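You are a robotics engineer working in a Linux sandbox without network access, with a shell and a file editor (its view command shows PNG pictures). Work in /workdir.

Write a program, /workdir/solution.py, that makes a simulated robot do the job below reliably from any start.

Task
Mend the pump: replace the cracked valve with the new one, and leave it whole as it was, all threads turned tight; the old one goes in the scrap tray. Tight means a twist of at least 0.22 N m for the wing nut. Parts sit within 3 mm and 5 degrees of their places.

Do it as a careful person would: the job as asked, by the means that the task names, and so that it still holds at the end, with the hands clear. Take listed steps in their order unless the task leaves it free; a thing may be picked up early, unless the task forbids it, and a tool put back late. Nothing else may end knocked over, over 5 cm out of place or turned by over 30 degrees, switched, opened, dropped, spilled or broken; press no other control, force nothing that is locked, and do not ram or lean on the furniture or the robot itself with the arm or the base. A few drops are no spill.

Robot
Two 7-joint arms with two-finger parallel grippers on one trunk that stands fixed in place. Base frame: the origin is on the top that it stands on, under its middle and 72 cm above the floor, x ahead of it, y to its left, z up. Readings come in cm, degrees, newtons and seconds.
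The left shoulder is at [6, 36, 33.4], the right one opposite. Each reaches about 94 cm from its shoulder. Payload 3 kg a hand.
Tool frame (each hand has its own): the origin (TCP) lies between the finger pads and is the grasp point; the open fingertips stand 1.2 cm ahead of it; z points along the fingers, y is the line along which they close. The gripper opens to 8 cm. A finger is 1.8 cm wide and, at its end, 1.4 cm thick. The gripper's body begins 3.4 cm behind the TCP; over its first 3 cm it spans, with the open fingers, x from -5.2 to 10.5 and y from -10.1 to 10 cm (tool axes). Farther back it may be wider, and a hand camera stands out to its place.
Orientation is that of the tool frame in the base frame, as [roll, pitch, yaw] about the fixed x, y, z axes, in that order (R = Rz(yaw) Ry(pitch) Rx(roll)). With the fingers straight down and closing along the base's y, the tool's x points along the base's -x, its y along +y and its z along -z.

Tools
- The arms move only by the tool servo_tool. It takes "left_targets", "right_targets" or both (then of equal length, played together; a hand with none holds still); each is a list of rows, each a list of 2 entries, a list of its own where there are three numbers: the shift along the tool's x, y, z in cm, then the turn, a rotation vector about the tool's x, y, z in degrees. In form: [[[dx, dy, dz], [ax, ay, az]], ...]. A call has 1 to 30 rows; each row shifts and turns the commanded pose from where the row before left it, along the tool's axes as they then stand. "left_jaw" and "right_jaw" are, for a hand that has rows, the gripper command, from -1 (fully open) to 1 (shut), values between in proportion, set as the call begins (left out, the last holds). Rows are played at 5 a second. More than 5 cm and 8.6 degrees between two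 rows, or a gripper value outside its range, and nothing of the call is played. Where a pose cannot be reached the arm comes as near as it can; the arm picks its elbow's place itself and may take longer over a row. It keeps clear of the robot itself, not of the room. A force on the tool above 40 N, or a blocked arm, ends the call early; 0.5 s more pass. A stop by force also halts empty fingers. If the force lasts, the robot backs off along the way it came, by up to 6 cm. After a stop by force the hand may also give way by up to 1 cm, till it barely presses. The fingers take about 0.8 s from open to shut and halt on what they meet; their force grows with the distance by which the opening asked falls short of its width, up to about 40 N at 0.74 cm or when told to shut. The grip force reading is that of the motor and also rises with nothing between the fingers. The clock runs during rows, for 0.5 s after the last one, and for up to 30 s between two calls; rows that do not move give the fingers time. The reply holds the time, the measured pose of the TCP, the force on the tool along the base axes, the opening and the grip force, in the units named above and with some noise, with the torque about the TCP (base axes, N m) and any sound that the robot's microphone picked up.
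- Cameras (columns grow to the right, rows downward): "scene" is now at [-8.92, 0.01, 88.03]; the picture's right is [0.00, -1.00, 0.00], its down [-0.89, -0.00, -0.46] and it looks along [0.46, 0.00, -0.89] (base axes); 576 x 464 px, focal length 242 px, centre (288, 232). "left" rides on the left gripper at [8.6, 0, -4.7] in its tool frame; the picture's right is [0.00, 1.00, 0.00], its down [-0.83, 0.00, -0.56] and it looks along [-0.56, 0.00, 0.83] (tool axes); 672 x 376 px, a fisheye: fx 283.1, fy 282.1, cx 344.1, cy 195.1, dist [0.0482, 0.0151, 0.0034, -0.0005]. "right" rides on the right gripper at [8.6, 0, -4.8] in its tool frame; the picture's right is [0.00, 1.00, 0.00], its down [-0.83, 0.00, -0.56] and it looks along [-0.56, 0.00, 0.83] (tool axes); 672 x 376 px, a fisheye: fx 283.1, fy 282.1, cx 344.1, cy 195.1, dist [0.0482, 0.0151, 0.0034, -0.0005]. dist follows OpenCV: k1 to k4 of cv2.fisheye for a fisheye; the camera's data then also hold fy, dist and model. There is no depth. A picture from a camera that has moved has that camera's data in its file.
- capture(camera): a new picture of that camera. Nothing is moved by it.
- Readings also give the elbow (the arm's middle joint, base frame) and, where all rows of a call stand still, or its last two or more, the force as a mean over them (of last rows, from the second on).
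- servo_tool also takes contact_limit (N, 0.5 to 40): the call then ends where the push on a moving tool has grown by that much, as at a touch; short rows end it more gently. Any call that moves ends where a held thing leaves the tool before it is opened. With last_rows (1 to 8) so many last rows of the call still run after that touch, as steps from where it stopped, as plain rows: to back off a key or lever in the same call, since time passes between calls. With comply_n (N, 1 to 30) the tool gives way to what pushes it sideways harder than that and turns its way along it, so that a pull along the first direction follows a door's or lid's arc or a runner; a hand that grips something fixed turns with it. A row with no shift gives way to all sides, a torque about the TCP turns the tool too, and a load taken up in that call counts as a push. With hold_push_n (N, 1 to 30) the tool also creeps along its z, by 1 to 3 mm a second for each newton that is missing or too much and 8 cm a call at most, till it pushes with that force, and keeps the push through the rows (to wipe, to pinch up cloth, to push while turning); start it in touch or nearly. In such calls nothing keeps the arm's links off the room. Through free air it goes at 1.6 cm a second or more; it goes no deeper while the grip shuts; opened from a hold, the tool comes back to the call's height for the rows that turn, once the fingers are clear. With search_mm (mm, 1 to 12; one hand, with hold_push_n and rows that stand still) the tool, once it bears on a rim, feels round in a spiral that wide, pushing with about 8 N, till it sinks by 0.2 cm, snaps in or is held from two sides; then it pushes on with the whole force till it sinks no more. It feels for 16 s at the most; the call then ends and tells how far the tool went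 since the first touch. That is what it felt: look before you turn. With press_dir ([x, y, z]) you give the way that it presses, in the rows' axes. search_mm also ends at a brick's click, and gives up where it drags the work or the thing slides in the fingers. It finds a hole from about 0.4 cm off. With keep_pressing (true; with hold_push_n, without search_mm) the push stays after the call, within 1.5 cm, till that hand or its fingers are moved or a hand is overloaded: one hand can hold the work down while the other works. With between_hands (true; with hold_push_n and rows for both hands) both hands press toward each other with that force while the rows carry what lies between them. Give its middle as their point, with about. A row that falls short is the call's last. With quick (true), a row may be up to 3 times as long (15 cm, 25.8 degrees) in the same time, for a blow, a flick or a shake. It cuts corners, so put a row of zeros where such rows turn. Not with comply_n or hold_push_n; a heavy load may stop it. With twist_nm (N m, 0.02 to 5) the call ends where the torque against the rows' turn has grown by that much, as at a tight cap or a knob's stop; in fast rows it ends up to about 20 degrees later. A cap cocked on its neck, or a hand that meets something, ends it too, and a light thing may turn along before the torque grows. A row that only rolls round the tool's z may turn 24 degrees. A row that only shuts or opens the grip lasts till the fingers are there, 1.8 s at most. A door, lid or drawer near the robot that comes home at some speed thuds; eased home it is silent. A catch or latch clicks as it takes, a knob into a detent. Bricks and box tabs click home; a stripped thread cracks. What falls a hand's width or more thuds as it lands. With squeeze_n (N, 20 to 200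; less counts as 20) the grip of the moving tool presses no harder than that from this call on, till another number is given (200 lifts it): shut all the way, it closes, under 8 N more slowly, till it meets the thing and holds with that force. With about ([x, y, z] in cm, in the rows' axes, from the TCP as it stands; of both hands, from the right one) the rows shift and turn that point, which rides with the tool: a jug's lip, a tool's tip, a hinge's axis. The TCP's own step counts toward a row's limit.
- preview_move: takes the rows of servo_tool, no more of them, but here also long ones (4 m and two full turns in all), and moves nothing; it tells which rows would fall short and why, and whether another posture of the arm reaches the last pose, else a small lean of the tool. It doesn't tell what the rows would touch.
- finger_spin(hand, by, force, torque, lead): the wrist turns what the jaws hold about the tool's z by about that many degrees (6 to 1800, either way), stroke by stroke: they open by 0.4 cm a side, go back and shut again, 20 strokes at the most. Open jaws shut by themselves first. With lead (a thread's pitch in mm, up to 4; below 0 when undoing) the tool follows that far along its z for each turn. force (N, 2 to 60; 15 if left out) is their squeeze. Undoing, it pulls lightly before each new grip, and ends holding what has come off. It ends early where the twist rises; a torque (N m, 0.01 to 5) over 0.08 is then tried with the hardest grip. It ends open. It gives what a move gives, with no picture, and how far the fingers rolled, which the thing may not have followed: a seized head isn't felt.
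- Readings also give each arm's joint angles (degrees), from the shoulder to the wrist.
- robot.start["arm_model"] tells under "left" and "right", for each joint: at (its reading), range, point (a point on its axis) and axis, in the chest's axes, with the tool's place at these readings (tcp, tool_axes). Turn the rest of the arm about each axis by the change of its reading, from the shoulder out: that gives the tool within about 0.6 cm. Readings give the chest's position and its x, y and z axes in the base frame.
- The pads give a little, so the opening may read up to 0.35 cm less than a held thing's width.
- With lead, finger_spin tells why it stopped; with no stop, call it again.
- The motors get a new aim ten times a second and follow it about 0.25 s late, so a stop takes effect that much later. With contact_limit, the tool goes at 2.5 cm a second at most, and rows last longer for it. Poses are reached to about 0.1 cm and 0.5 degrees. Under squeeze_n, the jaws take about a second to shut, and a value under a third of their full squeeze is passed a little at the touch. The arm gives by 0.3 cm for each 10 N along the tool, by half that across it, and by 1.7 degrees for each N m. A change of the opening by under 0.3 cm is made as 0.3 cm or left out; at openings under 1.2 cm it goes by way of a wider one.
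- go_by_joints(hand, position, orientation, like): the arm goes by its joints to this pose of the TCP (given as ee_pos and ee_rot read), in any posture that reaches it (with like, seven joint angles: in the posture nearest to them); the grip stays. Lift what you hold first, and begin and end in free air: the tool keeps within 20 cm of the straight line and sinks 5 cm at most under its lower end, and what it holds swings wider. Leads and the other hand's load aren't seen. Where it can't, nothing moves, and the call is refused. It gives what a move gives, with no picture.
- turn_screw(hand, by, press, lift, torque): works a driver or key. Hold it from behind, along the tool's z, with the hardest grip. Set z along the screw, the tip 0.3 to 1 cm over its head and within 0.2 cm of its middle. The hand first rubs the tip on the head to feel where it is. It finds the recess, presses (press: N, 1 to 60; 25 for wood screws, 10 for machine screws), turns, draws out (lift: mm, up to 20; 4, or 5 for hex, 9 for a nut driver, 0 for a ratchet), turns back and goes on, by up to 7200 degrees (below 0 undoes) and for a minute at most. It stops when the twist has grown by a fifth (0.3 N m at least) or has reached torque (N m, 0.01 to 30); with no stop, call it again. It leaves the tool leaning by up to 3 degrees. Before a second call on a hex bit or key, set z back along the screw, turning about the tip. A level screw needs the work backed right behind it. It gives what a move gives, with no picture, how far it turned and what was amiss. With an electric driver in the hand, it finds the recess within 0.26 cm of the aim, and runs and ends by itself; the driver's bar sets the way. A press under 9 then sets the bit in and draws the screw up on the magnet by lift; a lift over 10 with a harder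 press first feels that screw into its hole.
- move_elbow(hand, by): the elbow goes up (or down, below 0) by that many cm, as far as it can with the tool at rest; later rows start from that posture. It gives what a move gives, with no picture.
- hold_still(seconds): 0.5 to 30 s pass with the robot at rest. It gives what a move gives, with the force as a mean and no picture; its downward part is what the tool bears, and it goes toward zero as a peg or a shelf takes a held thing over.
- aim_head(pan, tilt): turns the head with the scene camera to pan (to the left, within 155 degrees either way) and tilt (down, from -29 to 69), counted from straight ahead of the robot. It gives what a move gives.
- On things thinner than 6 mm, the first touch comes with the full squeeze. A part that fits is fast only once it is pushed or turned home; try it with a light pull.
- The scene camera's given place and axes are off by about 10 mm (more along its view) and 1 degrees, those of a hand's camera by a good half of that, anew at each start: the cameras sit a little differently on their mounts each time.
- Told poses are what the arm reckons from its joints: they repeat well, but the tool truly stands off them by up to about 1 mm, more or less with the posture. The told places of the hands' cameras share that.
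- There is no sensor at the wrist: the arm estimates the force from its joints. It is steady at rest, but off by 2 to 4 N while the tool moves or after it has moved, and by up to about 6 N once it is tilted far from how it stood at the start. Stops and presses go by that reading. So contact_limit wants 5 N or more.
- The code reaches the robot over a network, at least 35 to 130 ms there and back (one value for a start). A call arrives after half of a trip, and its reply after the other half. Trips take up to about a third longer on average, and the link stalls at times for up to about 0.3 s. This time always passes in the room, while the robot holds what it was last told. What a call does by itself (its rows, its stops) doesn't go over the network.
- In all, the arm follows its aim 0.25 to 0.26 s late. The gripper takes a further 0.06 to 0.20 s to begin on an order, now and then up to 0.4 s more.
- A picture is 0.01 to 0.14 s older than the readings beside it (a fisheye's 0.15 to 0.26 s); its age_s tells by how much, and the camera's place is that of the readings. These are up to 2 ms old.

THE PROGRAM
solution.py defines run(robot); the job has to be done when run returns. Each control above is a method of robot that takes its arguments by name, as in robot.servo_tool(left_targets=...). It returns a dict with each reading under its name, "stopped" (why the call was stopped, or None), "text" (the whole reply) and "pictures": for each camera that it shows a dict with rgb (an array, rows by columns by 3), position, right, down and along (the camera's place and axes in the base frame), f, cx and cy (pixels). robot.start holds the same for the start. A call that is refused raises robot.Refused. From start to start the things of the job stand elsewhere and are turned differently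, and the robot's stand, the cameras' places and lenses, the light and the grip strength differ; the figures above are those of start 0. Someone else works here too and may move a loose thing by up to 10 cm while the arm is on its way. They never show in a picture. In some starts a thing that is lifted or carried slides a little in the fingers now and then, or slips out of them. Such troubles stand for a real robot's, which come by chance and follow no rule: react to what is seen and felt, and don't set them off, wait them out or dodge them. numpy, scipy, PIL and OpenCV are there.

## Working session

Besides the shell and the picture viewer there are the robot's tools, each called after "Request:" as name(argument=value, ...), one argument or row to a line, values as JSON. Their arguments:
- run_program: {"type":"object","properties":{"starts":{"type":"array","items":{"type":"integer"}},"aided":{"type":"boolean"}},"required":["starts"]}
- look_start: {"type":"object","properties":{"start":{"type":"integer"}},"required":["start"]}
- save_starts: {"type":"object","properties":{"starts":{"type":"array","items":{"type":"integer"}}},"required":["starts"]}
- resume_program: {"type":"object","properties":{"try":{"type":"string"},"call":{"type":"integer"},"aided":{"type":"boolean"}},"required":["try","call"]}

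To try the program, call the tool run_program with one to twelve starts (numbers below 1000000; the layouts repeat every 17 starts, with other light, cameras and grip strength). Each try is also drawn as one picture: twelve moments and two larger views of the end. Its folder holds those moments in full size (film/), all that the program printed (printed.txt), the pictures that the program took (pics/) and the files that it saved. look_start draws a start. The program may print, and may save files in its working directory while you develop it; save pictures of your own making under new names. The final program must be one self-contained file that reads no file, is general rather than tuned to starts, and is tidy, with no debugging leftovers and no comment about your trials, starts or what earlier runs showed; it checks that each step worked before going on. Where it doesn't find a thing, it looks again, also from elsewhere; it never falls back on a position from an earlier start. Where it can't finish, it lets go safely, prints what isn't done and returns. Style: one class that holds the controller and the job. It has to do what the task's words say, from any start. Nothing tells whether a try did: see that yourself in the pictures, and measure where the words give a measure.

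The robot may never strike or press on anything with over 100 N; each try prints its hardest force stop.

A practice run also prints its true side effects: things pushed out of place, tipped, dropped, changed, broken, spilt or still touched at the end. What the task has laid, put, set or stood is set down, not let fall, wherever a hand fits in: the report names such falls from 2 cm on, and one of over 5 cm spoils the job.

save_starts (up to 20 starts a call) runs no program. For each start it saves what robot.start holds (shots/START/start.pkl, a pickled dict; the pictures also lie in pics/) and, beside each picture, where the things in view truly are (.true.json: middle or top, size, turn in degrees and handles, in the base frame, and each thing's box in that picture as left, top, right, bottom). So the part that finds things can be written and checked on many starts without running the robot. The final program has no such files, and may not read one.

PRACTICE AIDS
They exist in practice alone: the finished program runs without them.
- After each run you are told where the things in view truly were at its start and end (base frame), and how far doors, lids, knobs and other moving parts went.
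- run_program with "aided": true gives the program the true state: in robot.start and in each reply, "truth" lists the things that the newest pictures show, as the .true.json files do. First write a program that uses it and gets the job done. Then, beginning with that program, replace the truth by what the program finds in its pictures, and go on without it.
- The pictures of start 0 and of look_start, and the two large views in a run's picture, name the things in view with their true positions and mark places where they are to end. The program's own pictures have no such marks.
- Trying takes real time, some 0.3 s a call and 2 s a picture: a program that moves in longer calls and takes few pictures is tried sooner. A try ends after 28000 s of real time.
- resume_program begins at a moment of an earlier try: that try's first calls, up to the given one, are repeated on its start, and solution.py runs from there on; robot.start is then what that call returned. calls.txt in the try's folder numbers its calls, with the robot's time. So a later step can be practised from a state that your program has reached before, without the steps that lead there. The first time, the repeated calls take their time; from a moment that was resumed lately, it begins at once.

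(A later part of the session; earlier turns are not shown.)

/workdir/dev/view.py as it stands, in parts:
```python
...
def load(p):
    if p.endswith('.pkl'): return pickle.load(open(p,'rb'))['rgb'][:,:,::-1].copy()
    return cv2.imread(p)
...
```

```bash
cd /workdir && cat src/c_arm.py; cat dev/mockfall.py; cat dev/mock.py
```

```text
# -------------------------------------------------------------------------------------------- arm

SHOULDER, LEFT_SHOULDER = np.array([6.0, -36.0, 0.0]), np.array([6.0, 36.0, 0.0])
LINKS = ((0, 33.4, 0), (0, 0, -90), (0, 31.6, 90), (8.25, 0, 90), (-8.25, 38.4, -90), (0, 0, 90), (8.8, 0, 90))
JOINT_SIGN, JOINT_ZERO = np.array([1, 1, 1, -1, 1, -1, 1]), np.array([0, 0, 0, 0, 0, 180, 45])
FLANGE = pose(z=20.7, rz=135)
MIRROR = np.diag([1.0, -1.0, 1.0, 1.0])
# The arm's hull as rows of balls: link (8 is the hand), first centre, last centre, radius, number
HULL = (
    (0, (0, 0, 3), (0, 0, 12), 6.6, 3), (0, (-9, -3, 3), (-9, 3, 3), 6.4, 2), (0, (-5, -3, 3), (-5, 3, 3), 6.4, 2),
    (1, (0, 0, -19), (0, 0, -13), 5.6, 2), (1, (0, -1.8, -9.7), (0, -7.4, 0), 5.6, 4),
    (1, (0, -3, 0), (0, -1, -5), 5.6, 2), (2, (0, 0, 7.4), (0, -13, 0), 5.6, 5), (2, (0, 0, 3), (0, -5, 1), 5.6, 2),
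    (2, (0, -16, 0), (0, -19, 0), 5.6, 2), (3, (0, 0, -10), (8.25, 5.6, 0), 5.6, 5),
    (3, (8.25, 2, 0), (4, 1, -5), 5.6, 2), (4, (0, 0, 5.6), (-8.25, 10, 0), 5.6, 5), (4, (0, 0, 2), (-4, 5, 1), 5.6, 2),
    (5, (0, 0, -26), (0, 0, -22), 5.6, 2), (5, (0, 3, -18), (0, 3, -18), 5.4, 1),
    (5, (0, 6.5, -14), (0, 9, -5), 3.8, 4), (5, (0, 5.5, 0), (0, 8, 0), 5.2, 2), (6, (0, 0, 0), (8.8, 0, 0), 5.1, 4),
    (6, (8.8, 3.9, 0), (8.8, 3.9, 0), 4.8, 1), (7, (0, 0, 4), (0, 0, 7.5), 4.6, 2),
    (7, (3.3, 3.3, 8.3), (5.5, 5.5, 8.5), 2.5, 2), (8, (0, -7.7, -5.9), (0, 7.7, -5.9), 2.7, 9),
    (8, (0, -7.5, -8.2), (0, 7.5, -8.2), 3.1, 7), (8, (-3.9, 0, -5.2), (-3.9, 0, -7), 2.4, 2),
    (8, (9.2, 0, -5.8), (9.2, 0, -5.8), 2.3, 1), (8, (3.5, 0, -8.7), (7, 0, -6.9), 1.0, 4))
BALL_LINK = np.concatenate([[link] * count for link, *_, count in HULL])
BALL_CENTRE = np.concatenate([np.linspace(first, last, count) for _, first, last, _, count in HULL])
BALL_RADIUS = np.concatenate([[radius] * count for *_, radius, count in HULL])
BALL_CORNERS = unit(np.array([v for v in block(*[(-1, 0, 1)] * 3) if v.any()]))
MAST = [drum(5, 0, 6.5), drum(4, 6, 9), block((-9.5, 7.6), (-2.6, 2.6), (8.3, 11.3)),
        apply(pose(-1, 0, 11, ry=-11.5), drum(1.8, 0, 66, sides=12))]


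def sided(hand, frame):
    """A pose as it is for the right hand, or mirrored for the left one."""
    return frame if hand == 'right' else MIRROR @ frame @ MIRROR


def link_frames(joints):
    """The frames of the right arm's foot, seven links and tool, for any array of joint readings."""
    angles = np.radians(np.asarray(joints, float) * JOINT_SIGN + JOINT_ZERO)
    frames = [np.broadcast_to(pose(*SHOULDER), (*angles.shape[:-1], 4, 4))]
    for (across, along, bend), angle in zip(LINKS, np.moveaxis(angles, -1, 0)):
        turn = np.zeros_like(frames[0]) + np.eye(4)
        turn[..., 0, 0] = turn[..., 1, 1] = np.cos(angle)
        turn[..., 0, 1], turn[..., 1, 0], turn[..., 2, 3] = -np.sin(angle), np.sin(angle), along
        frames.append(frames[-1] @ pose(x=across, rx=bend) @ turn)
    return np.stack([*frames, frames[-1] @ FLANGE], -3)


def ball_centres(frames):
    return apply(frames[..., BALL_LINK, :, :], BALL_CENTRE[:, None])[..., 0, :]


def tips_height(hand):
    """The height of the lowest corner of the fingertips."""
    return apply(hand, [(-0.95, 0, 1.2), (0.95, 0, 1.2)])[:, 2].min()


def body_height(hand):
    """The height of the lowest point of the hand's body."""
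    return (apply(hand, BALL_CENTRE)[:, 2] - BALL_RADIUS)[BALL_LINK == 8].min()


def follow(joints, targets, limits, rounds):
    """The joints with which each arm reaches its target by the least motion, and whether it does."""
    for _ in range(rounds):
        frames = link_frames(joints)
        tool, axes = frames[:, 8], frames[:, 1:8, :3, 2] * JOINT_SIGN[:, None]
        slopes = np.concatenate([np.cross(axes, tool[:, None, :3, 3] - frames[:, 1:8, :3, 3]) / 20, axes], 2)
        turn = Rotation.from_matrix(targets[:, :3, :3] @ np.swapaxes(tool[:, :3, :3], 1, 2))
        error = np.c_[(targets - tool)[:, :3, 3] / 20, turn.as_rotvec()]
        damped = np.swapaxes(slopes, 1, 2) @ slopes + 1e-3 * np.eye(6)
        step = (slopes @ np.linalg.solve(damped, error[..., None]))[..., 0]
        step *= 0.4 / np.abs(step).max(1, keepdims=True).clip(0.4)
        joints = (joints + np.degrees(step)).clip(limits[:, 0] + 3, limits[:, 1] - 3)
    return joints, np.linalg.norm(error, axis=1) < 0.01


def heading(frame):
    """The yaw that hand_at would have been given for this pose of the hand."""
    return bearing(frame[:3, 1]) - 90


def rough_posture(frame):
    """Joints near those that reach this pose with the elbow up."""
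    toward = bearing(apply(frame, (0, 0, -20)) - SHOULDER)
    return [toward, 15, 0, 135, 0, 30, (toward - heading(frame) + 225) % 360 - 225]


def wrist_strain(frame):
    """A cost that grows as the last joint would near an end of its range in this pose."""
    return ((rough_posture(frame)[6] + 45) / 125) ** 4


def straight(start, end, step=4.0, turn=8.0):
    """The poses of a straight move, one for each row."""
    spin = twist(inv(start) @ end)[3:]
    count = max(np.linalg.norm((end - start)[:3, 3]) / step, np.linalg.norm(spin) / turn, 1)
    return [pose(*part * (end - start)[:3, 3]) @ start @ pose(0, 0, 0, *part * spin)
            for part in np.linspace(0, 1, int(np.ceil(count)) + 1)[1:]]


def descent(goal, height):
    return [up(goal, rest) for rest in np.linspace(height, 0, int(height / 4) + 2)]


def run_in(goal):
    """The hand's poses as it comes to a grip along its fingers."""
    return [goal @ pose(z=-rest) for rest in (6, 3, 0)]


def stroke(frame, grip, turn, step):
    """The hand's poses as it turns a thing clockwise."""
    return [frame @ pose(rz=-angle) @ grip for angle in range(0, turn + 1, step)]


def orbit(hand, turns):
    """The hand's poses as the shut fingertips circle a nut's hub; turn 0 lies toward the hand's yaw."""
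    angles = np.linspace(0, 2 * np.pi, 361)
    rim = np.c_[np.cos(angles), np.sin(angles)]
    path = np.sign(rim.round(6)) * (0.9, 1.4) + 1.25 * rim
    run = np.r_[0, np.cumsum(np.linalg.norm(np.diff(path, axis=0), axis=1))]
    points = np.transpose([np.interp(np.mod(turns, 1), run / run[-1], side) for side in (*path.T, 0 * run)])
    return [pose(*shift) @ hand for shift in apply(pose(rz=heading(hand)), points)]


def swing_over(start, end, turn, height, bulge):
    """The poses of a move round the shoulder: up to a height, across with a bulge ahead, and down.
    The hand's yaw changes by turn on the way across; its lean is reckoned from the shoulder."""
    def numbers(frame, yaw):
        x, y, z = frame[:3, 3] - SHOULDER
        outward = pose(rz=bearing((x, y)))
        lean = twist(inv(outward) @ frame @ inv(hand_at((0, 0, 0), yaw)) @ outward)[3:]
        return np.r_[np.hypot(x, y), np.arctan2(y, x), z, yaw, lean]

    first, last = numbers(start, heading(start)), numbers(end, heading(start) + turn)
    first[2], last[2] = max(first[2], height), max(last[2], height)
    length = np.linalg.norm((last - first)[:3] * (1, max(first[0], last[0]), 1)) + 2 * bulge
    path = [start]
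    for part in np.linspace(0, 1, int(max(length / 4, (abs(turn) + np.linalg.norm((last - first)[4:])) / 8)) + 2):
        radius, angle, z, yaw, *lean = first + part * (last - first)
        outward = np.degrees(angle)
        frame = pose(*SHOULDER, rz=outward) @ pose(radius, 0, z, *lean) @ hand_at((0, 0, 0), yaw - outward)
        path += straight(path[-1], pose(x=bulge * np.sin(np.pi * part)) @ frame, 4.9, 8.5)
    return path[1:] + straight(path[-1], end)


def skin(corners, spacing):
    """Points all over the surface of a convex thing."""
    points = []
    for triangle in corners[ConvexHull(corners).simplices]:
        count = int(np.linalg.norm(triangle - triangle[[1, 2, 0]], axis=1).max() / spacing) + 1
        shares = np.array([(i, j, count - i - j) for i in range(count + 1) for j in range(count + 1 - i)])
        points.append(shares @ triangle / count)
    points = np.concatenate(points)
    return points[np.unique((points / (0.6 * spacing)).round(), axis=0, return_index=True)[1]]


MAST_SURFACE = cKDTree(np.concatenate([skin(corners, 1.0) for corners in MAST]))
"""mockfall.py part n: planning of the recovery from random rests"""
import sys
exec(open('/workdir/dev/mock.py').read().split("def one(i)")[0])
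ORDER=['plunger','near nut','far nut','barrel','old valve']
def one(a):
    name,k=a; rng=np.random.default_rng(k); m=M(k%17); m.survey(); m.log=[]
    for n in ORDER[:ORDER.index(name)+1] if name in ORDER else ORDER:
        m.fitted.remove(n); m.places[n]=pose(*PARTS[n].aside,0)@pose(x=-4*(n=='near nut'),y=-7*(n=='near nut'))
    m.seat_grips.update(plunger=[hand_at((0,0,14.9),0),hand_at((0,0,14.9),180)],barrel=[hand_at((0,0,12.9),y) for y in (42,138)],valve=[hand_at((0,0,2.35),y) for y in (0,6,-6,12)])
    if name=='new valve': m.places['old valve']=m.places['tray']
    rest=LOOSE[kind(name)].rests[k%len(LOOSE[kind(name)].rests)]; m.places.pop(name); tree=m.surface()
    while True:
        spot=(*(m.places['foot'][:2,3]+rng.uniform(*(((10,-55),(36,0)) if name=='plunger' else ((0,-30),(32,8))))),0); T=m.resting(name,pose(rz=rng.uniform(0,360))@pose(rx=rest[0])@pose(rz=rest[1]),spot); P=apply(T,m.skins[name])
        if tree.query(P)[0].min()>.5 and MAST_SURFACE.query(P)[0].min()>.5 and m.floor(np.array(spot))==0: break
    m.places[name]=T; m.upset.add(name); m.slipped.add(name); m.trail=[m.tool]; t0=m.robot.t; seq=[]
    let_go=m.let_go
    def lg(w): n=m.held; m.tipped=False; let_go(w); seq.append('T'*m.tipped+f'{tilt_of(m.released[n]):.0f}')
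    m.let_go=lg
    if '-d' in sys.argv:
        pick=m.pick
        def pk(n):
            P=m.places[n]; r,c=m.holds(n,P,0); r2,_=m.holds(n,P); t=[x for x in r if len(x)>3]
            print(k,P[:3,3],round(bearing(P[:3,0])),round(tilt_of(P)),'tips',len(t),'free',sum(len(x)>3 for x in r2),m.rooms_along(t,8,[n,'table']).round(1) if t else '',flush=True); pick(n)
        m.pick=pk
    head=f'{name} {k} rest {rest} at {np.round(spot[:2]-m.places["foot"][:2,3])} top {bearing(T[:3,2]):.0f}'
    try:
        try: m.bring(name,m.stands_aside,m.put_aside)
        except RuntimeError: seq.append('!'); m.back_off(); m.bring(name,m.stands_aside,m.put_aside)
        return f'ok {head} {seq} {m.robot.t-t0:.0f}s'
    except RuntimeError as e: return f'FAIL {head} {seq} {e} | '+' | '.join(l.split('NONE')[1] for l in m.log if 'NONE' in l)[:80]
if __name__=='__main__':
    from multiprocessing import Pool
    ks=range(int(sys.argv[2])) if len(sys.argv)==3 else [int(x) for x in sys.argv[2:] if x[0]!='-']
    for r in Pool(2,maxtasksperchild=1).map(one,[(sys.argv[1].replace('_',' '),k) for k in ks],1): print(r)
"""kinematic mock: checks planning only"""
import sys,json,pickle,time,traceback,inspect
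exec(''.join(open(f'/workdir/src/{n}.py').read() for n in ('a_shapes','b_vision','c_arm','d_job')))
np.set_printoptions(precision=1,suppress=True,linewidth=200)
def things(i):
    d={}
    for t in json.load(open(f'/workdir/shots/{i}/pics/000_scene.true.json'))['things']: d.setdefault(t['name'],t)
    return d
class Robot:
    class Refused(Exception): pass
    def __init__(s,i):
        s.start=pickle.load(open(f'/workdir/shots/{i}/start.pkl','rb')); s.q={h:np.array(s.start[h+'_joint angles']) for h in ('left','right')}; s.w={'left':8,'right':8}; s.t=0; s.lim=np.array(s.start['arm_model']['right']['range']); s.next_w=0; s.tz=0
    def out(s,stopped=None):
        o={'stopped':stopped,'text':''}
        for h in s.q:
            T=sided(h,link_frames(s.q[h])[8])
            o.update({h+'_ee_pos':T[:3,3],h+'_ee_rot':Rotation.from_matrix(T[:3,:3]).as_euler('xyz',degrees=True),h+'_joint angles':s.q[h],h+'_grip_width':s.w[h],h+'_contact_force':[0,0,0],h+'_ft_torque':[0,0,s.tz],h+'_finger_force':0})
        return o
    def servo_tool(s,**k):
        h='left' if 'left_targets' in k else 'right'; rows=k[h+'_targets']; jaw=k.get(h+'_jaw')
        T=sided(h,link_frames(s.q[h])[8]); assert len(rows)<=30
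        for a,b in rows:
            assert np.linalg.norm(a)<=5 and np.linalg.norm(b)<=8.6,(a,b)
            T=T@pose(*a,*b); s.q[h]=follow(s.q[h][None],sided(h,T)[None],s.lim,4)[0][0]; s.t+=.2
        s.t+=.6; s.tz+=.1
        if jaw is not None: s.w[h]=max(4*(1-jaw),s.next_w if jaw==1 else 0); s.tz=0
        return s.out()
    def preview_move(s,**k): return {'text':'ok'}
    def hold_still(s,**k): s.t+=.5; return s.out()
    def go_by_joints(s,hand,position,orientation,like):
        s.q[hand]=np.array(like); s.nj=getattr(s,'nj',0)+1; assert np.linalg.norm(sided(hand,link_frames(like)[8])[:3,3]-position)<.5
        s.t+=3; return s.out()
class M(PumpMender):
    def __init__(s,i):
        super().__init__(Robot(i)); s.d=things(i); s.i=i; s.log=[]; s.rng=np.random.default_rng(i); s.asides=0; s.high={}
    def look(s,camera='right'): return None
    def survey(s):
        d=s.d; s.place_pump(pose(*d['pump plunger']['centre'][:2],0,rz=90)); s.park_other_arm()
        for n in NUTS: s.places[n]=up(s.places[n],-.72)
        for yaw in (70,160,115):
            above=s.places['foot'][:3,3]
            s.reach([[hand_at(above+(0,0,34),yaw+turn)@pose(x=back)] for back in(4,8,12) for turn in(0,-15,15)],0.5*np.arange(9),8.0)
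        s.places['leaflet']=pose(*d['leaflet']['centre'][:2],0,rz=d['leaflet']['yaw']+180); s.places['new valve']=pose(*d['new valve']['centre'][:2],rz=d['new valve']['yaw']+180); s.places['tray']=pose(*d['scrap']['top'][:2],0,rz=d['scrap']['yaw'])
        s.bare=lattice((14,27,0),1)+(38,-17,0); s.wall=s.places['foot'][0,3]+45.5
    def sight_pump(s,v): pass
    def sight_load(s,v): pass
    def sight_seat(s,name,v):
        if name in s.released: s.places[name]=s.released[name]
        return True
    def crank(s,hand,start,end,*a,**k):
        r=super().crank(hand,start,end,*a,**k); n=min(NUTS,key=lambda n:np.linalg.norm((s.seat(n)-hand)[:2,3]))
        s.places[n]=pose(*s.seat(n)[:2,3],19.62 if end>start else 18.9,rz=heading(hand)+360*end+np.sign(end-start)*(35+s.rng.uniform(-15,15))); return r
    def sight(s,name,*a):
        if name in s.released:
            T=s.released[name]; t=tilt_of(T); c=apply(T,s.skins[name].mean(0))*(1,1,0); ax=bearing(T[:3,2])+90
            if t<{'nut':38,'valve':75}.get(kind(name),8): s.places[name]=s.resting(name,pose(rz=bearing(T[:3,0])),c); s.upset.discard(name)
            elif t>170: s.places[name]=T
            else: r=min(LOOSE[kind(name)].rests,key=lambda r:abs(r[0]-t)+.01*abs(wrap(r[1]-np.degrees(np.arctan2(T[2,0],T[2,1]))))); s.places[name]=s.resting(name,pose(rz=ax)@pose(rx=r[0])@pose(rz=r[1]),c)
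        return True
    def travel(s,poses,**k):
        if s.held: s.high.setdefault(s.held,[]).extend([f'{np.mean(poses,0)[2,3]:.0f}/{len(poses)}/x{np.max(poses,0)[0,3]:.0f}'] if len(poses)>5 and level_gap(poses[0],poses[-1])>8 else [])
        super().travel(poses,**k)
    def hold(s,name,grip):
        s.tip_from=s.places[name]; super().hold(name,grip)
    def release(s):
        if 'tip' in [f.function for f in inspect.stack(0)[1:4]] and apart(s.tool,s.tip_from@s.grip)[1]>10:
            P=s.tip_from; s.tipped=True
            if tilt_of(P)>150: rim,ax,t=apply(P,(0,-3.08,14.5)),-P[:3,0],92
            else: ax=unit(np.cross(P[:3,2],(0,0,1))); rim,t=P[:3,3]+2.5*np.cross(P[:3,2],ax),tilt_of(P)
            s.grip=inv(pose(*rim,*t*ax)@pose(*-rim)@P)@s.tool
        return super().release()
    def take(s,name,goal,*a):
        s.robot.next_w=PARTS[name].width; g=super().take(name,goal,*a); s.robot.next_w=0; return g
    def put_aside(s):
        s.asides+=1; n=s.held; super().put_aside(); s.__dict__.setdefault('spots',{})[n]=','.join(f'{x:.0f}' for x in s.released[n][:2,3])
    def approach(s,routes,costs,opening,touching=(),**k):
        t=time.time(); who=[f.function for f in inspect.stack(0)[1:4] if f.function!='reach'][0]
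        i=super().approach(routes,costs,opening,touching,**k)
        if i is None: s.log.append(f'   {who:10s} {str(s.held):9s} NONE best room {s.rooms_along(routes,opening,touching).max():.1f}')
        else:
            g=min(routes[i],key=lambda T:round(T[2,3],2)); r=s.rehearse(s.joints[None],[routes[i]],opening,touching).min()
            s.log.append(f'   {who:10s} {str(s.held):9s} {g[:3,3]} yaw {heading(g)%360:.0f}->{heading(routes[i][-1])%360:.0f} lean {twist(inv(hand_at((0,0,0),heading(g)))@g)[3:5]} room {r:.1f} q {s.joints.round()} t {s.robot.t:.0f} cpu {time.time()-t:.1f}')
            s.q3=max(getattr(s,'q3',0),abs(s.joints[2])); s.worst=min(getattr(s,'worst',9),r)
        if '-v' in sys.argv: print(s.log.pop(),flush=True)
        return i
def one(i):
    m=M(i)
    try:
        for w,f in m.steps(): f()
        return f"{i} ok {round(m.robot.t)} worst {m.worst:.1f} reposes {getattr(m.robot,'nj',0)} qmax3 {m.q3:.0f} asides {m.asides} none {[l.split()[0] for l in m.log if 'NONE' in l]} high {' '.join(','.join(v) for v in m.high.values())} {[m.spots[k] for k in m.spots]} cpu {time.process_time():.0f}"
    except RuntimeError as e: return f"{i} FAIL {e} {[f.name for f in traceback.extract_tb(e.__traceback__)][2:]}\n"+'\n'.join(m.log[-2:])
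if __name__=='__main__':
    from multiprocessing import Pool
    ids=[int(a) for a in sys.argv[1:] if a!='-v']
    for r in (Pool(2,maxtasksperchild=1).map(one,ids,1) if len(ids)>1 else map(one,ids)): print(r)
```

```bash
cd /workdir && awk '/view_715/{on=1} on' runs/046_start172/log.txt | grep "view_\|locate\|sight\|reach" | sed 's/ cracked.*//; s/  */ /g' | cut -c1-150 | awk '/locate/{n++; if(n>14 && $0 !~ /score 0.[2-9]/) next} /view_/{n=0} {print}' | head -90; ls runs/046_start172/pics | tail -8
```

```text
 view_715 right new[11.9,15.1,6.1]/-90/0 barrel[8.9,15.0,12.7]/-90/0 plunger[40.8,-23.4,6.8]/-161/85 nut[12.0,21.4,20.1]/136/0 nut[12.0,8.6,20.1]/-160
 locate ? span (0, 0, 0) -> [ 0. 0.01 0.05 -0.83 -5.24 -11.21] score 0.12 share 0.52 cpu 0.5
 view_721 right new[11.9,15.1,6.1]/-90/0 barrel[8.9,15.0,12.7]/-90/0 plunger[40.7,-23.5,2.8]/-162/85 nut[12.0,21.4,20.1]/136/0 nut[12.0,8.6,20.1]/-160
 locate ? span (13, 13, 0) -> [ 30.27 -21.89 8.36 0.21 0.29 66.17] score 0.08 share 0.15 cpu 0.7
 locate ? span (13, 13, 0) -> [ 40.94 -23.77 2.75 84.32 14.82 15.74] score 0.28 share 0.61 cpu 0.6
 locate ? span (13, 13, 0) -> [ 40.92 -23.83 2.69 87.08 -8.23 40.41] score 0.24 share 0.62 cpu 0.6
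 locate ? span (13, 13, 0) -> [ 40.95 -23.8 2.73 77.06 36.45 -9.04] score 0.27 share 0.60 cpu 0.6
 locate ? span (13, 13, 0) -> [ 40.91 -23.81 2.69 85.64 -30.96 63.14] score 0.27 share 0.61 cpu 0.6
 locate ? span (13, 13, 0) -> [ 40.97 -23.74 2.77 66.68 55.41 -32.17] score 0.28 share 0.63 cpu 0.6
 sight plunger [ 38.15 -15.91 2.03] yaw 12 tilt 85 upset
 reach [ 38.36 -16.52 2.48] yaw 110 lean [-0. 15.] room 1.1 of 32 cpu 0.6
 view_726 right new[11.9,15.1,6.1]/-90/0 barrel[8.9,15.0,12.7]/-90/0 plunger[40.7,-23.5,2.8]/-162/85 nut[12.0,21.4,20.1]/136/0 nut[12.0,8.6,20.1]/-160
 locate ? span (2, 2, 0) -> [ 41.53 -25.93 8.36 0.21 0.15 29.02] score 0.05 share 0.31 cpu 0.6
 locate ? span (2, 2, 0) -> [ 40.7 -23.86 2.81 84.08 13.56 14.68] score 0.16 share 0.47 cpu 0.3
 locate ? span (2, 2, 0) -> [ 40.97 -23.74 2.77 86.65 -7.1 40.8 ] score 0.16 share 0.58 cpu 0.3
 locate ? span (2, 2, 0) -> [ 40.98 -23.77 2.83 77.12 36.19 -8.15] score 0.18 share 0.54 cpu 0.3
 locate ? span (2, 2, 0) -> [ 40.75 -23.84 2.76 84.58 -32.67 63.63] score 0.17 share 0.51 cpu 0.3
 locate ? span (2, 2, 0) -> [ 41. -23.78 2.86 66.51 55.61 -32.05] score 0.18 share 0.49 cpu 0.3
 sight plunger NONE upset
 locate ? span (13, 13, 0) -> [ 41.33 -26.03 8.36 -0.66 0.12 134.64] score 0.06 share 0.35 cpu 0.7
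 locate ? span (13, 13, 0) -> [ 40.7 -23.86 2.81 84.08 13.56 14.68] score 0.16 share 0.47 cpu 0.6
 locate ? span (13, 13, 0) -> [ 40.97 -23.74 2.77 86.65 -7.1 40.8 ] score 0.16 share 0.58 cpu 0.6
 locate ? span (13, 13, 0) -> [ 40.98 -23.77 2.83 77.12 36.19 -8.15] score 0.18 share 0.54 cpu 0.6
 locate ? span (13, 13, 0) -> [ 40.75 -23.84 2.76 84.58 -32.67 63.63] score 0.17 share 0.51 cpu 0.6
 locate ? span (13, 13, 0) -> [ 41. -23.78 2.86 66.51 55.61 -32.05] score 0.18 share 0.49 cpu 0.6
 sight plunger NONE upset
 reach [ 40.83 -23.45 22. ] yaw 110 lean [0. 0.] room 4.0 of 9 cpu 0.3
 view_731 right new[11.9,15.1,6.1]/-90/0 barrel[8.9,15.0,12.7]/-90/0 plunger[40.7,-23.5,2.8]/-162/85 nut[12.0,21.4,20.1]/136/0 nut[12.0,8.6,20.1]/-160
 locate ? span (16.5, 15, 0) -> [ 2.08 -26.16 8.37 3.04 1.06 134.87] score 0.20 share 0.37 cpu 0.7
 locate ? span (16.5, 15, 0) -> [ 7.63 -26.34 2.89 38.36 -96.92 -105.89] score 0.06 share 0.33 cpu 0.8
 locate ? span (16.5, 15, 0) -> [ 8.13 -22.84 2.86 60.77 -60.95 -25.09] score 0.07 share 0.36 cpu 0.8
 locate ? span (16.5, 15, 0) -> [ 8.59 -22.97 2.88 81.5 20.43 -25.2 ] score 0.06 share 0.34 cpu 0.8
 locate ? span (16.5, 15, 0) -> [ 4.72 -23.39 2.84 96.01 -12.55 83.5 ] score 0.07 share 0.30 cpu 0.8
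 locate ? span (16.5, 15, 0) -> [ 5.38 -22.98 2.88 69.03 53.47 -36.54] score 0.08 share 0.35 cpu 0.8
 locate ? span (16.5, 15, 0) -> [ 2.58 -16.27 8.35 0.34 1.68 158.9 ] score 0.11 share 0.36 cpu 0.7
 locate ? span (16.5, 15, 0) -> [12.41 13.01 2.88 65.96 65.54 71.31] score 0.13 share 0.65 cpu 0.7
 locate ? span (16.5, 15, 0) -> [13.72 12.98 2.86 89.91 18.91 67.46] score 0.16 share 0.85 cpu 0.7
 locate ? span (16.5, 15, 0) -> [15.32 10.22 2.88 13.34 94.81 83.5 ] score 0.09 share 0.53 cpu 0.7
 locate ? span (16.5, 15, 0) -> [ -5.35 0.39 2.83 55.58 -64.66 17.57] score 0.05 share 0.39 cpu 0.7
 locate ? span (16.5, 15, 0) -> [ -4.92 3.07 2.89 90.13 24.69 -70.74] score 0.09 share 0.54 cpu 0.8
 locate ? span (16.5, 15, 0) -> [15.01 15.17 8.35 0.09 -0.21 51.08] score 0.04 share 0.50 cpu 0.6
 locate ? span (16.5, 15, 0) -> [12.52 13.74 2.88 66.46 64.27 71.46] score 0.14 share 0.60 cpu 0.7
 locate ? span (16.5, 15, 0) -> [ 40.76 -23.72 2.76 83.51 14.75 15.09] score 0.23 share 0.77 cpu 0.8
 locate ? span (16.5, 15, 0) -> [ 40.76 -23.75 2.8 86.31 -7.78 39.44] score 0.22 share 0.66 cpu 0.8
 locate ? span (16.5, 15, 0) -> [ 40.79 -23.75 2.81 76.91 34.61 -7.84] score 0.24 share 0.66 cpu 0.8
 locate ? span (16.5, 15, 0) -> [ 40.75 -23.74 2.76 84.87 -30.92 62.91] score 0.24 share 0.65 cpu 0.8
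 locate ? span (16.5, 15, 0) -> [ 40.81 -23.74 2.83 65.77 55.33 -33.62] score 0.23 share 0.65 cpu 0.8
 sight plunger NONE upset
 reach [43.33 -9.82 22. ] yaw 230 lean [ 0. -0.] room 3.9 of 9 cpu 0.5
 view_738 right new[11.9,15.1,6.1]/-90/0 barrel[8.9,15.0,12.7]/-90/0 plunger[40.7,-23.5,2.8]/-162/85 nut[12.0,21.4,20.1]/136/0 nut[12.0,8.6,20.1]/-160
 locate ? span (16.5, 15, 0) -> [ 23.74 -36.23 8.35 -1.01 -0.29 6.14] score 0.12 share 0.23 cpu 0.7
 locate ? span (16.5, 15, 0) -> [ 7.01 -23. 2.89 82.01 22.54 25.31] score 0.10 share 0.42 cpu 0.8
 locate ? span (16.5, 15, 0) -> [ 24.91 -45.14 2.86 81.38 66.11 107.77] score 0.08 share 0.38 cpu 0.8
 locate ? span (16.5, 15, 0) -> [ 4.45 -23.8 2.88 70.63 44.12 3.77] score 0.09 share 0.40 cpu 0.8
 locate ? span (16.5, 15, 0) -> [ 27.55 -43.73 2.83 45.39 -70.74 4.54] score 0.08 share 0.40 cpu 0.8
 locate ? span (16.5, 15, 0) -> [ 17.51 -43.71 2.89 92.97 19.37 -75.93] score 0.08 share 0.37 cpu 0.8
 locate ? span (16.5, 15, 0) -> [ 6.18 -4.43 8.36 -0.22 1.02 0.91] score 0.14 share 0.36 cpu 0.7
 locate ? span (16.5, 15, 0) -> [14.31 12.05 2.89 84.97 1.07 -0.85] score 0.19 share 0.48 cpu 0.8
 locate ? span (16.5, 15, 0) -> [13.4 12.53 2.86 89.86 11.67 58.36] score 0.15 share 0.64 cpu 0.8
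 locate ? span (16.5, 15, 0) -> [ 14.14 11.84 2.88 79.58 33.09 -12.84] score 0.22 share 0.49 cpu 0.7
 locate ? span (16.5, 15, 0) -> [ 16.78 13.51 2.84 77.22 -43.2 48.2 ] score 0.09 share 0.49 cpu 0.8
 locate ? span (16.5, 15, 0) -> [ 12.29 10.88 2.89 55.69 64.2 -18.84] score 0.16 share 0.50 cpu 0.8
 locate ? span (16.5, 15, 0) -> [15.08 16.77 8.36 0.14 -0.51 75.13] score 0.06 share 0.71 cpu 0.7
 locate ? span (16.5, 15, 0) -> [14.34 12.35 2.88 83.56 1.16 0.41] score 0.19 share 0.62 cpu 0.8
 locate ? span (16.5, 15, 0) -> [ 40.92 -23.62 2.83 83.02 18.41 12.61] score 0.38 share 0.65 cpu 0.8
 locate ? span (16.5, 15, 0) -> [ 40.89 -23.68 2.8 86.63 -7.35 39.62] score 0.34 share 0.64 cpu 0.8
 locate ? span (16.5, 15, 0) -> [ 40.91 -23.67 2.82 76.8 35.14 -7.58] score 0.35 share 0.67 cpu 0.8
 locate ? span (16.5, 15, 0) -> [ 40.9 -23.7 2.78 85.58 -30.48 62.78] score 0.33 share 0.64 cpu 0.8
 locate ? span (16.5, 15, 0) -> [ 40.92 -23.7 2.82 66.27 55.58 -33.22] score 0.34 share 0.69 cpu 0.8
 sight plunger [ 38.14 -15.85 2.04] yaw 11 tilt 85 upset
!!! KeyError('out of time') ['bring:1537', 'pick:1235', 'approach:1680', 'approach:862', 'in_reach:816', 'f:1616']
 if room_from_here(routes[index]) >= LEAST_ROOM and self.in_reach(routes[index]):
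 File "solution.py", line 816, in in_reach
 return 'fall short' not in self.robot.preview_move(**{f'{self.hand}_targets': self.rows(some)})['text']
775_right.json
775_right.png
780_right.json
780_right.png
785_right.json
785_right.png
793_right.json
793_right.png
```

```bash
cd /workdir && cat src/b_vision.py; sed -n 60,167p src/a_shapes.py
```

```text
# ----------------------------------------------------------------------------------------- vision

View = namedtuple('View', 'lens camera image colours robot hidden')
Outline = namedtuple('Outline', 'points outward colours')
Sighting = namedtuple('Sighting', 'frame score share')

# log(R/G), log(G/B) and log(G), each less that of the table top: means and spreads
COLOURS = {
    'table': ((-0.02, -0.05, -0.25), (0.07, 0.13, 0.5)),
    'green': ((-0.45, 0.1, -1.2), (0.2, 0.25, 0.6)),
    'shaded green': ((-0.12, 0.42, -1.5), (0.1, 0.15, 0.4)),
    'wood': ((0.19, 0.22, -0.6), (0.07, 0.12, 0.5)),
    'brass': ((0.2, 0.8, -0.8), (0.13, 0.3, 0.7)),
    'orange': ((0.38, 0.35, -0.7), (0.11, 0.2, 0.5)),
    'rust': ((0.48, 0.09, -0.9), (0.12, 0.13, 0.55)),
    'rubber': ((0.08, -0.1, -1.35), (0.1, 0.14, 0.5)),
}


def tints(image):
    logs = np.log(image + 6)
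    return np.stack([logs[..., 0] - logs[..., 1], logs[..., 1] - logs[..., 2], logs[..., 1]], -1)


def colour_chances(image, table, rim):
    """For each colour, a picture of how likely each pixel is to have it.
    Steel and paper only show by being darker, and bluer, than what is around them."""
    seen = tints(cv2.GaussianBlur(image, (0, 0), 0.6)) - table
    fits = np.array([np.exp(-0.5 * (((seen - mean) / spread) ** 2).sum(-1)) for mean, spread in COLOURS.values()])
    rims = cv2.morphologyEx(seen[..., 2], cv2.MORPH_BLACKHAT, np.ones((rim, rim), np.uint8))
    grey = -6 * seen[..., :2].sum(-1)
    chances = dict(zip(COLOURS, fits / (fits.sum(0) + 0.02)))
    return dict(chances, green=chances['green'] + chances['shaded green'], paper=grey.clip(-0.5, 1.5),
                steel=(2.5 * rims).clip(max=0.6) + 0.6 * grey.clip(-0.5, 2.5))


def project(lens, points):
    """Pixels of points in the camera's frame, and whether they are in the picture."""
    across = np.hypot(points[..., 0], points[..., 1]) + 1e-9
    angle = np.arctan2(across, points[..., 2])
    if 'dist' in lens:
        scale = angle * np.polyval([*lens['dist'][::-1], 1], angle.clip(max=1.5) ** 2) / across
    else:
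        scale = np.tan(angle.clip(max=1.4)) / across
    pixels = points[..., :2] * scale[..., None] * (lens['f'], lens.get('fy', lens['f'])) + (lens['cx'], lens['cy'])
    size = np.array(lens['rgb'].shape[1::-1])
    return pixels, (angle < 1.03) & ((pixels > 3) & (pixels < size - 4)).all(-1)


def shadow_mask(lens, camera, clouds):
    """The pixels behind convex things, each given by its corners."""
    mask = np.zeros(lens['rgb'].shape[:2], np.uint8)
    for cloud in clouds:
        points = apply(inv(camera), cloud)
        if (points[:, 2] > 0).mean() > 0.5:
            cv2.fillConvexPoly(mask, cv2.convexHull(project(lens, points)[0].round().astype(np.int32)), 1)
    return cv2.dilate(mask, np.ones((3, 3), np.uint8)) > 0


def in_sight(view, points):
    """Row and column of points in the base frame, and whether nothing known hides them."""
    pixels, seen = project(view.lens, apply(inv(view.camera), points))
    cells = tuple(np.moveaxis((pixels * seen[..., None]).round().astype(int), -1, 0)[::-1])
    return cells, seen & ~view.hidden[cells]


def depths(model, eye, points):
    """Where the rays from the eye enter each piece: 1 is at the point, infinity a miss."""
    out = []
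    for part in model:
        normals, offsets = part.planes[:, :3], part.planes[:, 3] + 0.02
        rate = (points - eye) @ normals.T
        cross = -(normals @ eye + offsets) / (rate + 1e-12)
        enter, leave = np.where(rate < 0, cross, 0).max(1), np.where(rate < 0, np.inf, cross).min(1)
        out.append(np.where(enter < leave, enter, np.inf))
    return np.array(out)


def outline(model, frame, view, spacing):
    """Points on the model's visible edges, so many pixels apart, each with a one pixel step off its piece."""
    eye = (inv(frame) @ view.camera)[:, 3]
    edges, owners = [], []
    for index, part in enumerate(model):
        facing = part.sides @ eye > 0
        crease = (part.sides[:, 0, :3] * part.sides[:, 1, :3]).sum(1) < 0.7
        edges.append(part.edges[(facing.sum(1) == 1) | (facing.all(1) & crease)])
        owners += [index] * len(edges[-1])
    edges, eye = np.concatenate(edges), eye[:3]
    rays = unit(edges - eye)
    run = np.r_[0, np.cumsum(np.linalg.norm(rays[:, 1] - rays[:, 0], axis=1)) * view.lens['f'] / spacing]
    at = np.interp(np.arange(0.5, run[-1]), run, np.arange(len(run)))
    first, last = np.moveaxis(edges[at.astype(int)], 1, 0)
    owners = np.array(owners)[at.astype(int)]
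    points = first + (last - first) * (at % 1)[:, None]
    outward = unit(np.cross(points - eye, last - first))
    middles = np.array([part.corners.mean(0) for part in model])[owners]
    outward *= (np.sign(((points - middles) * outward).sum(1)) * np.linalg.norm(points - eye, axis=1))[:, None]
    seen = depths(model, eye, points).min(0) > 1
    colours = np.array([part.colour for part in model])[owners]
    return Outline(points[seen], outward[seen] / view.lens['f'], colours[seen])


def colour_probes(model, frame, view, gap):
    """Pairs of points, gap pixels within and without the model's coloured patches, and each patch's colour."""
    line = outline(model, frame, view, 1.5 * gap)
    pairs = line.points + np.array([-gap, gap])[:, None, None] * line.outward
    eye = (inv(frame) @ view.camera)[:3, 3]
    names = np.array([part.colour for part in model] + [''])
    within, without = (names[np.r_[depths(model, eye, side), np.full((1, len(side)), 9)].argmin(0)] for side in pairs)
    useful = (within == line.colours) & (without != line.colours) & (line.colours != '')
    return apply(frame, pairs[:, useful]), line.colours[useful]


def search(model, guesses, shifts, step, view):
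    """Tries each guessed pose at all shifts; gives each at the shift where its coloured patches fit best,
    with a score up to 1, the best first."""
    distance = np.linalg.norm(guesses[0][:3, 3] - view.camera[:3, 3])
    gap = max(1.3, step * view.lens['f'] / distance)
    names = sorted({part.colour for part in model} - {''})
    chances = np.array([cv2.GaussianBlur(view.colours[name], (0, 0), gap / 2.5) for name in names])

    def scores(pairs, colours, moves):
        cells, seen = in_sight(view, pairs + moves[:, None, None])
        found, seen = chances[(np.searchsorted(names, colours), *cells)], seen.all(1)
        return ((found[:, 0] - found[:, 1]).clip(-1, 1) * seen).sum(1) / np.maximum(seen.sum(1), 0.6 * len(colours) + 2)

    best = []
    for guess in guesses:
        pairs, colours = colour_probes(model, guess, view, gap)
        likely = shifts
        for probes, kept in ((6, 4000), (24, 100), (len(colours) + 1, 1)):
            if len(likely) > kept or kept == 1:
                few = slice(0, None, len(colours) // probes + 1)
                score = np.concatenate([scores(pairs[:, few], colours[few], some)
                                        for some in np.array_split(likely, len(likely) // 2000 + 1)])
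                likely = likely[np.argsort(-score)[:kept]]
        best.append((pose(*likely[0]) @ guess, score.max()))
    return sorted(best, key=lambda found: -found[1])


def nearest_edges(image, pixels, normals, reach):
    """How far along its normal each pixel is from an edge in the picture, and that edge's contrast."""
    steps = np.arange(-reach - 1.5, reach + 1.6, 0.5)
    profile = 0
    for aside in (-1.2, 0, 1.2):
        start = pixels + aside * normals[:, ::-1] * (1, -1)
        grid = (start[:, None] + steps[:, None] * normals[:, None]).astype(np.float32)
        profile = profile + cv2.remap(image, grid, None, cv2.INTER_CUBIC, borderMode=cv2.BORDER_REPLICATE) / 3
    slope = np.linalg.norm(profile[:, 4:] - profile[:, :-4], axis=2)
    contrast = (slope / (np.linalg.norm(profile[:, 4:] + profile[:, :-4], axis=2) / 2 + 30))[:, 1:-1]
    before, here, after, steps = slope[:, :-2], slope[:, 1:-1], slope[:, 2:], steps[3:-3]
    contrast = contrast * ((here >= before) & (here > after))
    best = np.arange(len(here)), (contrast.clip(max=0.3) * np.exp(-0.5 * (steps / (0.6 * reach)) ** 2)).argmax(1)
    bend = np.minimum(before[best] - 2 * here[best] + after[best], -1e-6)
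    return steps[best[1]] + 0.25 * ((before[best] - after[best]) / bend).clip(-1, 1), contrast[best]


def fit(model, frame, views, slack, camera_slack=(1e-6,) * 6, reaches=(5, 4, 3, 3, 2, 2)):
    """Fits the model's edges to the pictures. The slacks say how far the pose, and the camera on its mount,
    may be off. Gives the pose, the camera's change and the share of edges that were found."""
    prior = np.diag(1 / np.r_[slack, camera_slack] ** 2)
    change = np.zeros(12)
    for reach in reaches:
        normal, pull, found = prior.copy(), -prior @ change, [False]
        now = nudged(frame, change[:6])
        for view in views:
            line = outline(model, now, view, 3.0)
            seen = in_sight(view, apply(now, line.points))[1]
            if not seen.any():
                continue
            to_camera = inv(view.camera @ pose(*change[6:]))
            points, outward = apply(now, line.points[seen]), line.outward[seen] @ now[:3, :3].T
            local = apply(to_camera, points)
            pixels = project(view.lens, local)[0]
            along = unit(np.cross(local, outward @ to_camera[:3, :3].T))
            normals = unit(project(view.lens, local + 0.01 * along)[0] - pixels)[:, ::-1] * (1, -1)
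            offsets, contrast = nearest_edges(view.image, pixels, normals, reach)
            rate = np.stack([((project(view.lens, local + 1e-4 * axis)[0] - pixels) * normals).sum(1) / 1e-4
                             for axis in np.eye(3)], 1)
            in_base = rate @ to_camera[:3, :3]
            slopes = np.c_[in_base, np.radians(np.cross(points - now[:3, 3], in_base)),
                           -rate, -np.radians(np.cross(local, rate))]
            scale = max(0.6, reach / 3)
            weights = ((contrast - 0.03) / 0.15).clip(0, 1) / (1 + (offsets / scale) ** 2) ** 2 / (3 * scale ** 2)
            normal += slopes.T @ (slopes * weights[:, None])
            pull += slopes.T @ (weights * offsets)
            found += list((np.abs(offsets) < 1.2) & (contrast > 0.05))
        change += np.linalg.solve(normal, pull)
    return nudged(frame, change[:6]), change[6:], np.mean(found)


def locate(model, guesses, spans, step, turns, view, slack, rivals=1):
    """Searches round the guesses; for so many of the best, narrows the shift and the turns (rotation vectors)
    down and fits the edges. Gives the winner's pose, the score of its colours and the share of its edges."""
    def narrowed(frame, score):
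        for part, turn in product((1 / 2, 1 / 4, 1 / 8), turns):
            turned = [nudged(frame, np.r_[0, 0, 0, turn] * part * count) for count in (0, -1, 1, -2, 2)]
            shifts = lattice(np.minimum(spans, 2 * step * part), step * part)
            frame, score = search(model, turned, shifts, step * part, view)[0]
        frame, _, share = fit(model, frame, [view], slack)
        return Sighting(frame, score, share)

    best = search(model, guesses, lattice(spans, step), step, view)[:rivals]
    return max((narrowed(*found) for found in best), key=merit)


def merit(sighting):
    return sighting.score + 2 * sighting.share


def flap_turn(view, frame):
    """How far the new valve is turned from this frame: the cut round its flap is a dark ring, open at the hinge."""
    rings = np.array([drum(radius, 0.36, 0.36, sides=360)[:360] for radius in np.arange(1.6, 2.0, 0.04)])
    eye = (inv(frame) @ view.camera)[:3, 3]
    seen = in_sight(view, apply(frame, rings))[1].all(0) & (depths(MODELS['new valve'], eye, rings[0]).min(0) > 1)
    pixels = project(view.lens, apply(inv(view.camera) @ frame, rings))[0].astype(np.float32)
    light = cv2.remap(view.image, pixels, None, cv2.INTER_CUBIC).sum(-1) + 10
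    depth = 1 - light.min(0) / np.minimum(light[0], light[-1])
    usual = np.percentile(depth[seen], 65) if seen.any() else 0
    cut = (depth.clip(max=usual) - usual / 2) * seen
    hinge = np.abs(wrap(np.arange(360) - np.arange(360)[:, None] - 270)) < 32
    return np.argmin(hinge @ cut)
    return np.degrees(np.arccos(np.clip(frame[2, 2], -1, 1)))


def hand_at(point, yaw, pitch=0.0, roll=0.0):
    """Fingers down at a point, the camera looking toward yaw; pitch leans about the closing axis."""
    return pose(*point[:3], rz=yaw) @ pose(ry=180) @ pose(rx=roll, ry=pitch)


def up(frame, height):
    return pose(z=height) @ frame


def nudged(frame, change):
    """The frame shifted, and turned about its own origin, along the base axes."""
    return pose(*(frame[:3, 3] + change[:3]), *change[3:]) @ pose(*-frame[:3, 3]) @ frame


def apart(first, second):
    """The distance and the angle between two poses."""
    change = twist(inv(first) @ second)
    return np.linalg.norm(change[:3]), np.linalg.norm(change[3:])


def close(first, second, distance, angle):
    return bool(np.all(np.less(apart(first, second), (distance, angle))))


def level_gap(first, second):
    """The distance between two poses as seen from above."""
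    return np.linalg.norm((first - second)[:2, 3])


def lattice(spans, step):
    """Points a step apart that reach so far to both sides along x, y and z."""
    axes = [step * np.arange(-round(span / step), round(span / step) + 1) for span in spans]
    return np.stack(np.meshgrid(*axes, indexing='ij'), -1).reshape(-1, 3)


# ----------------------------------------------------------------------------------------- models
# The pump's frame lies on the table under the barrel: x runs through the tie rods, y along the spout.
# A loose part has its origin in the middle of its underside.

ROD_X, ROD_TOP = 6.4, 20.33

Piece = namedtuple('Piece', 'corners edges sides planes colour')


def piece(corners, colour=''):
    """A convex piece: its edges, the two faces at each edge, and all its faces."""
    hull = ConvexHull(corners)
    faces = hull.equations
    found = np.array([(triangle[k - 1], triangle[k - 2], i, other)
                      for i, triangle in enumerate(hull.simplices)
                      for k, other in enumerate(hull.neighbors[i])
                      if other > i and faces[i, :3] @ faces[other, :3] < 0.9999])
    return Piece(corners[hull.vertices], corners[found[:, :2]], faces[found[:, 2:]],
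                 np.unique(faces.round(5), axis=0), colour)


def drum(radius, bottom, top, x=0.0, y=0.0, sides=32):
    angles = np.arange(sides) * 2 * np.pi / sides
    radius *= 1 + np.pi ** 2 / (3 * sides ** 2)
    return np.array([(x + radius * np.cos(a), y + radius * np.sin(a), z) for z in (bottom, top) for a in angles])


def block(xs, ys, zs):
    return np.array([(x, y, z) for x in xs for y in ys for z in zs], float)


def hole(radius, z, x=0.0):
    """The rim of a hole, drawn on the face at height z."""
    return piece(drum(radius, z - 0.03, z + 0.002, x))


def placed(model, frame):
    return [piece(apply(frame, part.corners), part.colour) for part in model]


WING = ((0.75, 0.3), (1.47, 0.8), (1.89, 1.98), (1.63, 2.35), (1.13, 2.35), (0.75, 1.1))
KNOB = np.r_[drum(1.3, 0.34, 1.82), drum(1.09, 1.82, 2.04)]
MODELS = {
    'board': [piece(block((-9.46, 9.46), (-5.46, 5.46), (0, 1.74)), 'wood')],
    'foot': [piece(drum(4.58, 1.74, 2.3), 'green'),
             piece(np.vstack([block((-x, x), (-y, y), (4.27, 4.96))
                              for x, y in ((1.2, 3.03), (7.36, 1.29), (7.74, 0.8))]), 'green'),
             piece(drum(3.45, 4.96, 5.84), 'green'), hole(2.61, 5.84),
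             *(piece(drum(0.4, 5.4, ROD_TOP, x, sides=16)) for x in (-ROD_X, ROD_X))],
    'barrel': [piece(drum(2.5, 0, 11.0), 'brass'),
               piece(drum(3.08, 11.0, 14.5), 'green'), hole(2.48, 14.5),
               piece(block((-7.85, 7.85), (-1.36, 1.36), (12.58, 13.5)), 'green'),
               *(hole(0.51, 13.5, x) for x in (-ROD_X, ROD_X)),
               piece(drum(0.81, 2.5, 7.4, y=12.2, sides=16)[:, [0, 2, 1]], 'green'),
               piece(drum(0.78, 9.4, 11.4, y=8.4, sides=16), 'green')],
    'plunger': [piece(drum(2.12, 0, 1.5), 'orange'), piece(drum(0.3, 1.5, 14.5, sides=12)),
                piece(drum(3.0, 10.0, 10.37), 'green'),
                piece(np.r_[drum(0.9, -3.3, 3.3, x=15.15, sides=20),
                            drum(0.6, -3.6, 3.6, x=15.15, sides=20)][:, ::-1], 'wood')],
    'nut': [piece(drum(0.845, 0, 1.1, sides=24), 'brass'), hole(0.42, 1.1),
            *(piece(np.array([(side * x, y, z) for x, z in WING for y in (-0.19, 0.19)]), 'brass')
              for side in (-1, 1))],
    'old valve': [piece(drum(2.5, 0, 0.34), 'rubber'), piece(KNOB, 'rust')],
    'new valve': [piece(drum(2.5, 0, 0.34), 'orange'), piece(KNOB), hole(1.09, 2.04)],
    'tray': [piece(np.vstack([drum(0.9, 0, 2.15, x, y, 16) for x in (-5.05, 5.05) for y in (-4.0, 4.0)]), 'steel')],
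    'leaflet': [piece(np.r_[block((-21, 21), (9.4, 9.6), (0,)), block((-21, 21), (-5.6, -5.4), (26.5,))], 'paper'),
                piece(block((-21, 21), (-9.6, 9.4), (0, 0.1)))],
    'finger': [piece(block((-0.95, 0.95), (0, 1.5), (-0.7, 1.25))),
               piece(np.r_[block((-1, 1), (0.8, 1.8), (-0.6,)), block((-1.1, 1.1), (1.4, 3.0), (-3.4,))])],
}
```

```bash
cd /workdir && ls dev/ && python - <<'E'
import pickle,numpy as np
from PIL import Image
ims=[pickle.load(open(f'runs/046_start172/view_{n}.pkl','rb'))['lens']['rgb'] for n in (721,726,731,738)]
Image.fromarray(np.vstack([np.hstack(ims[:2]),np.hstack(ims[2:])])).save('/tmp/a.png')
E
```

```text
b_vision_v1.py
base.py
bundle.py
crop.py
d_job_v1.py
d_job_v10_spout.py
d_job_v11.py
d_job_v2.py
d_job_v3.py
d_job_v4.py
d_job_v5.py
d_job_v6.py
d_job_v7.py
d_job_v8.py
d_job_v9.py
e1.py
e2.py
e3.py
e4.py
e5.py
e6.py
e7.py
e8.py
e9.py
ev.sh
exp1.py
exp2.py
exp_b.py
exp_drop.py
exp_nook.py
exp_nut.py
exp_plu.py
exp_short.py
exp_tip.py
f.sh
f1.py
f2.py
f3.py
f4.py
falls.py
final_a.py
flaps.py
geo.py
kin.py
lg.sh
lib.py
lim.sh
loads.py
loads2.py
loadshow.py
mock.py
mockfall.py
moved.py
off.py
plan.py
resume.txt
rs.sh
s.sh
short.sh
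show.py
sights.py
sub.py
t1.py
t14.py
t14b.py
t14c.py
t14d.py
t2.py
t3.py
t4.py
t5.py
t6.py
t7.py
t8.py
t9.py
t_dims.py
t_flap.py
t_load.py
t_load0.py
t_rest.py
t_seat.py
t_slit.py
t_wall.py
t_yaw.py
terms.py
tq.py
view.py
vis.py
why.py
wide.py
```

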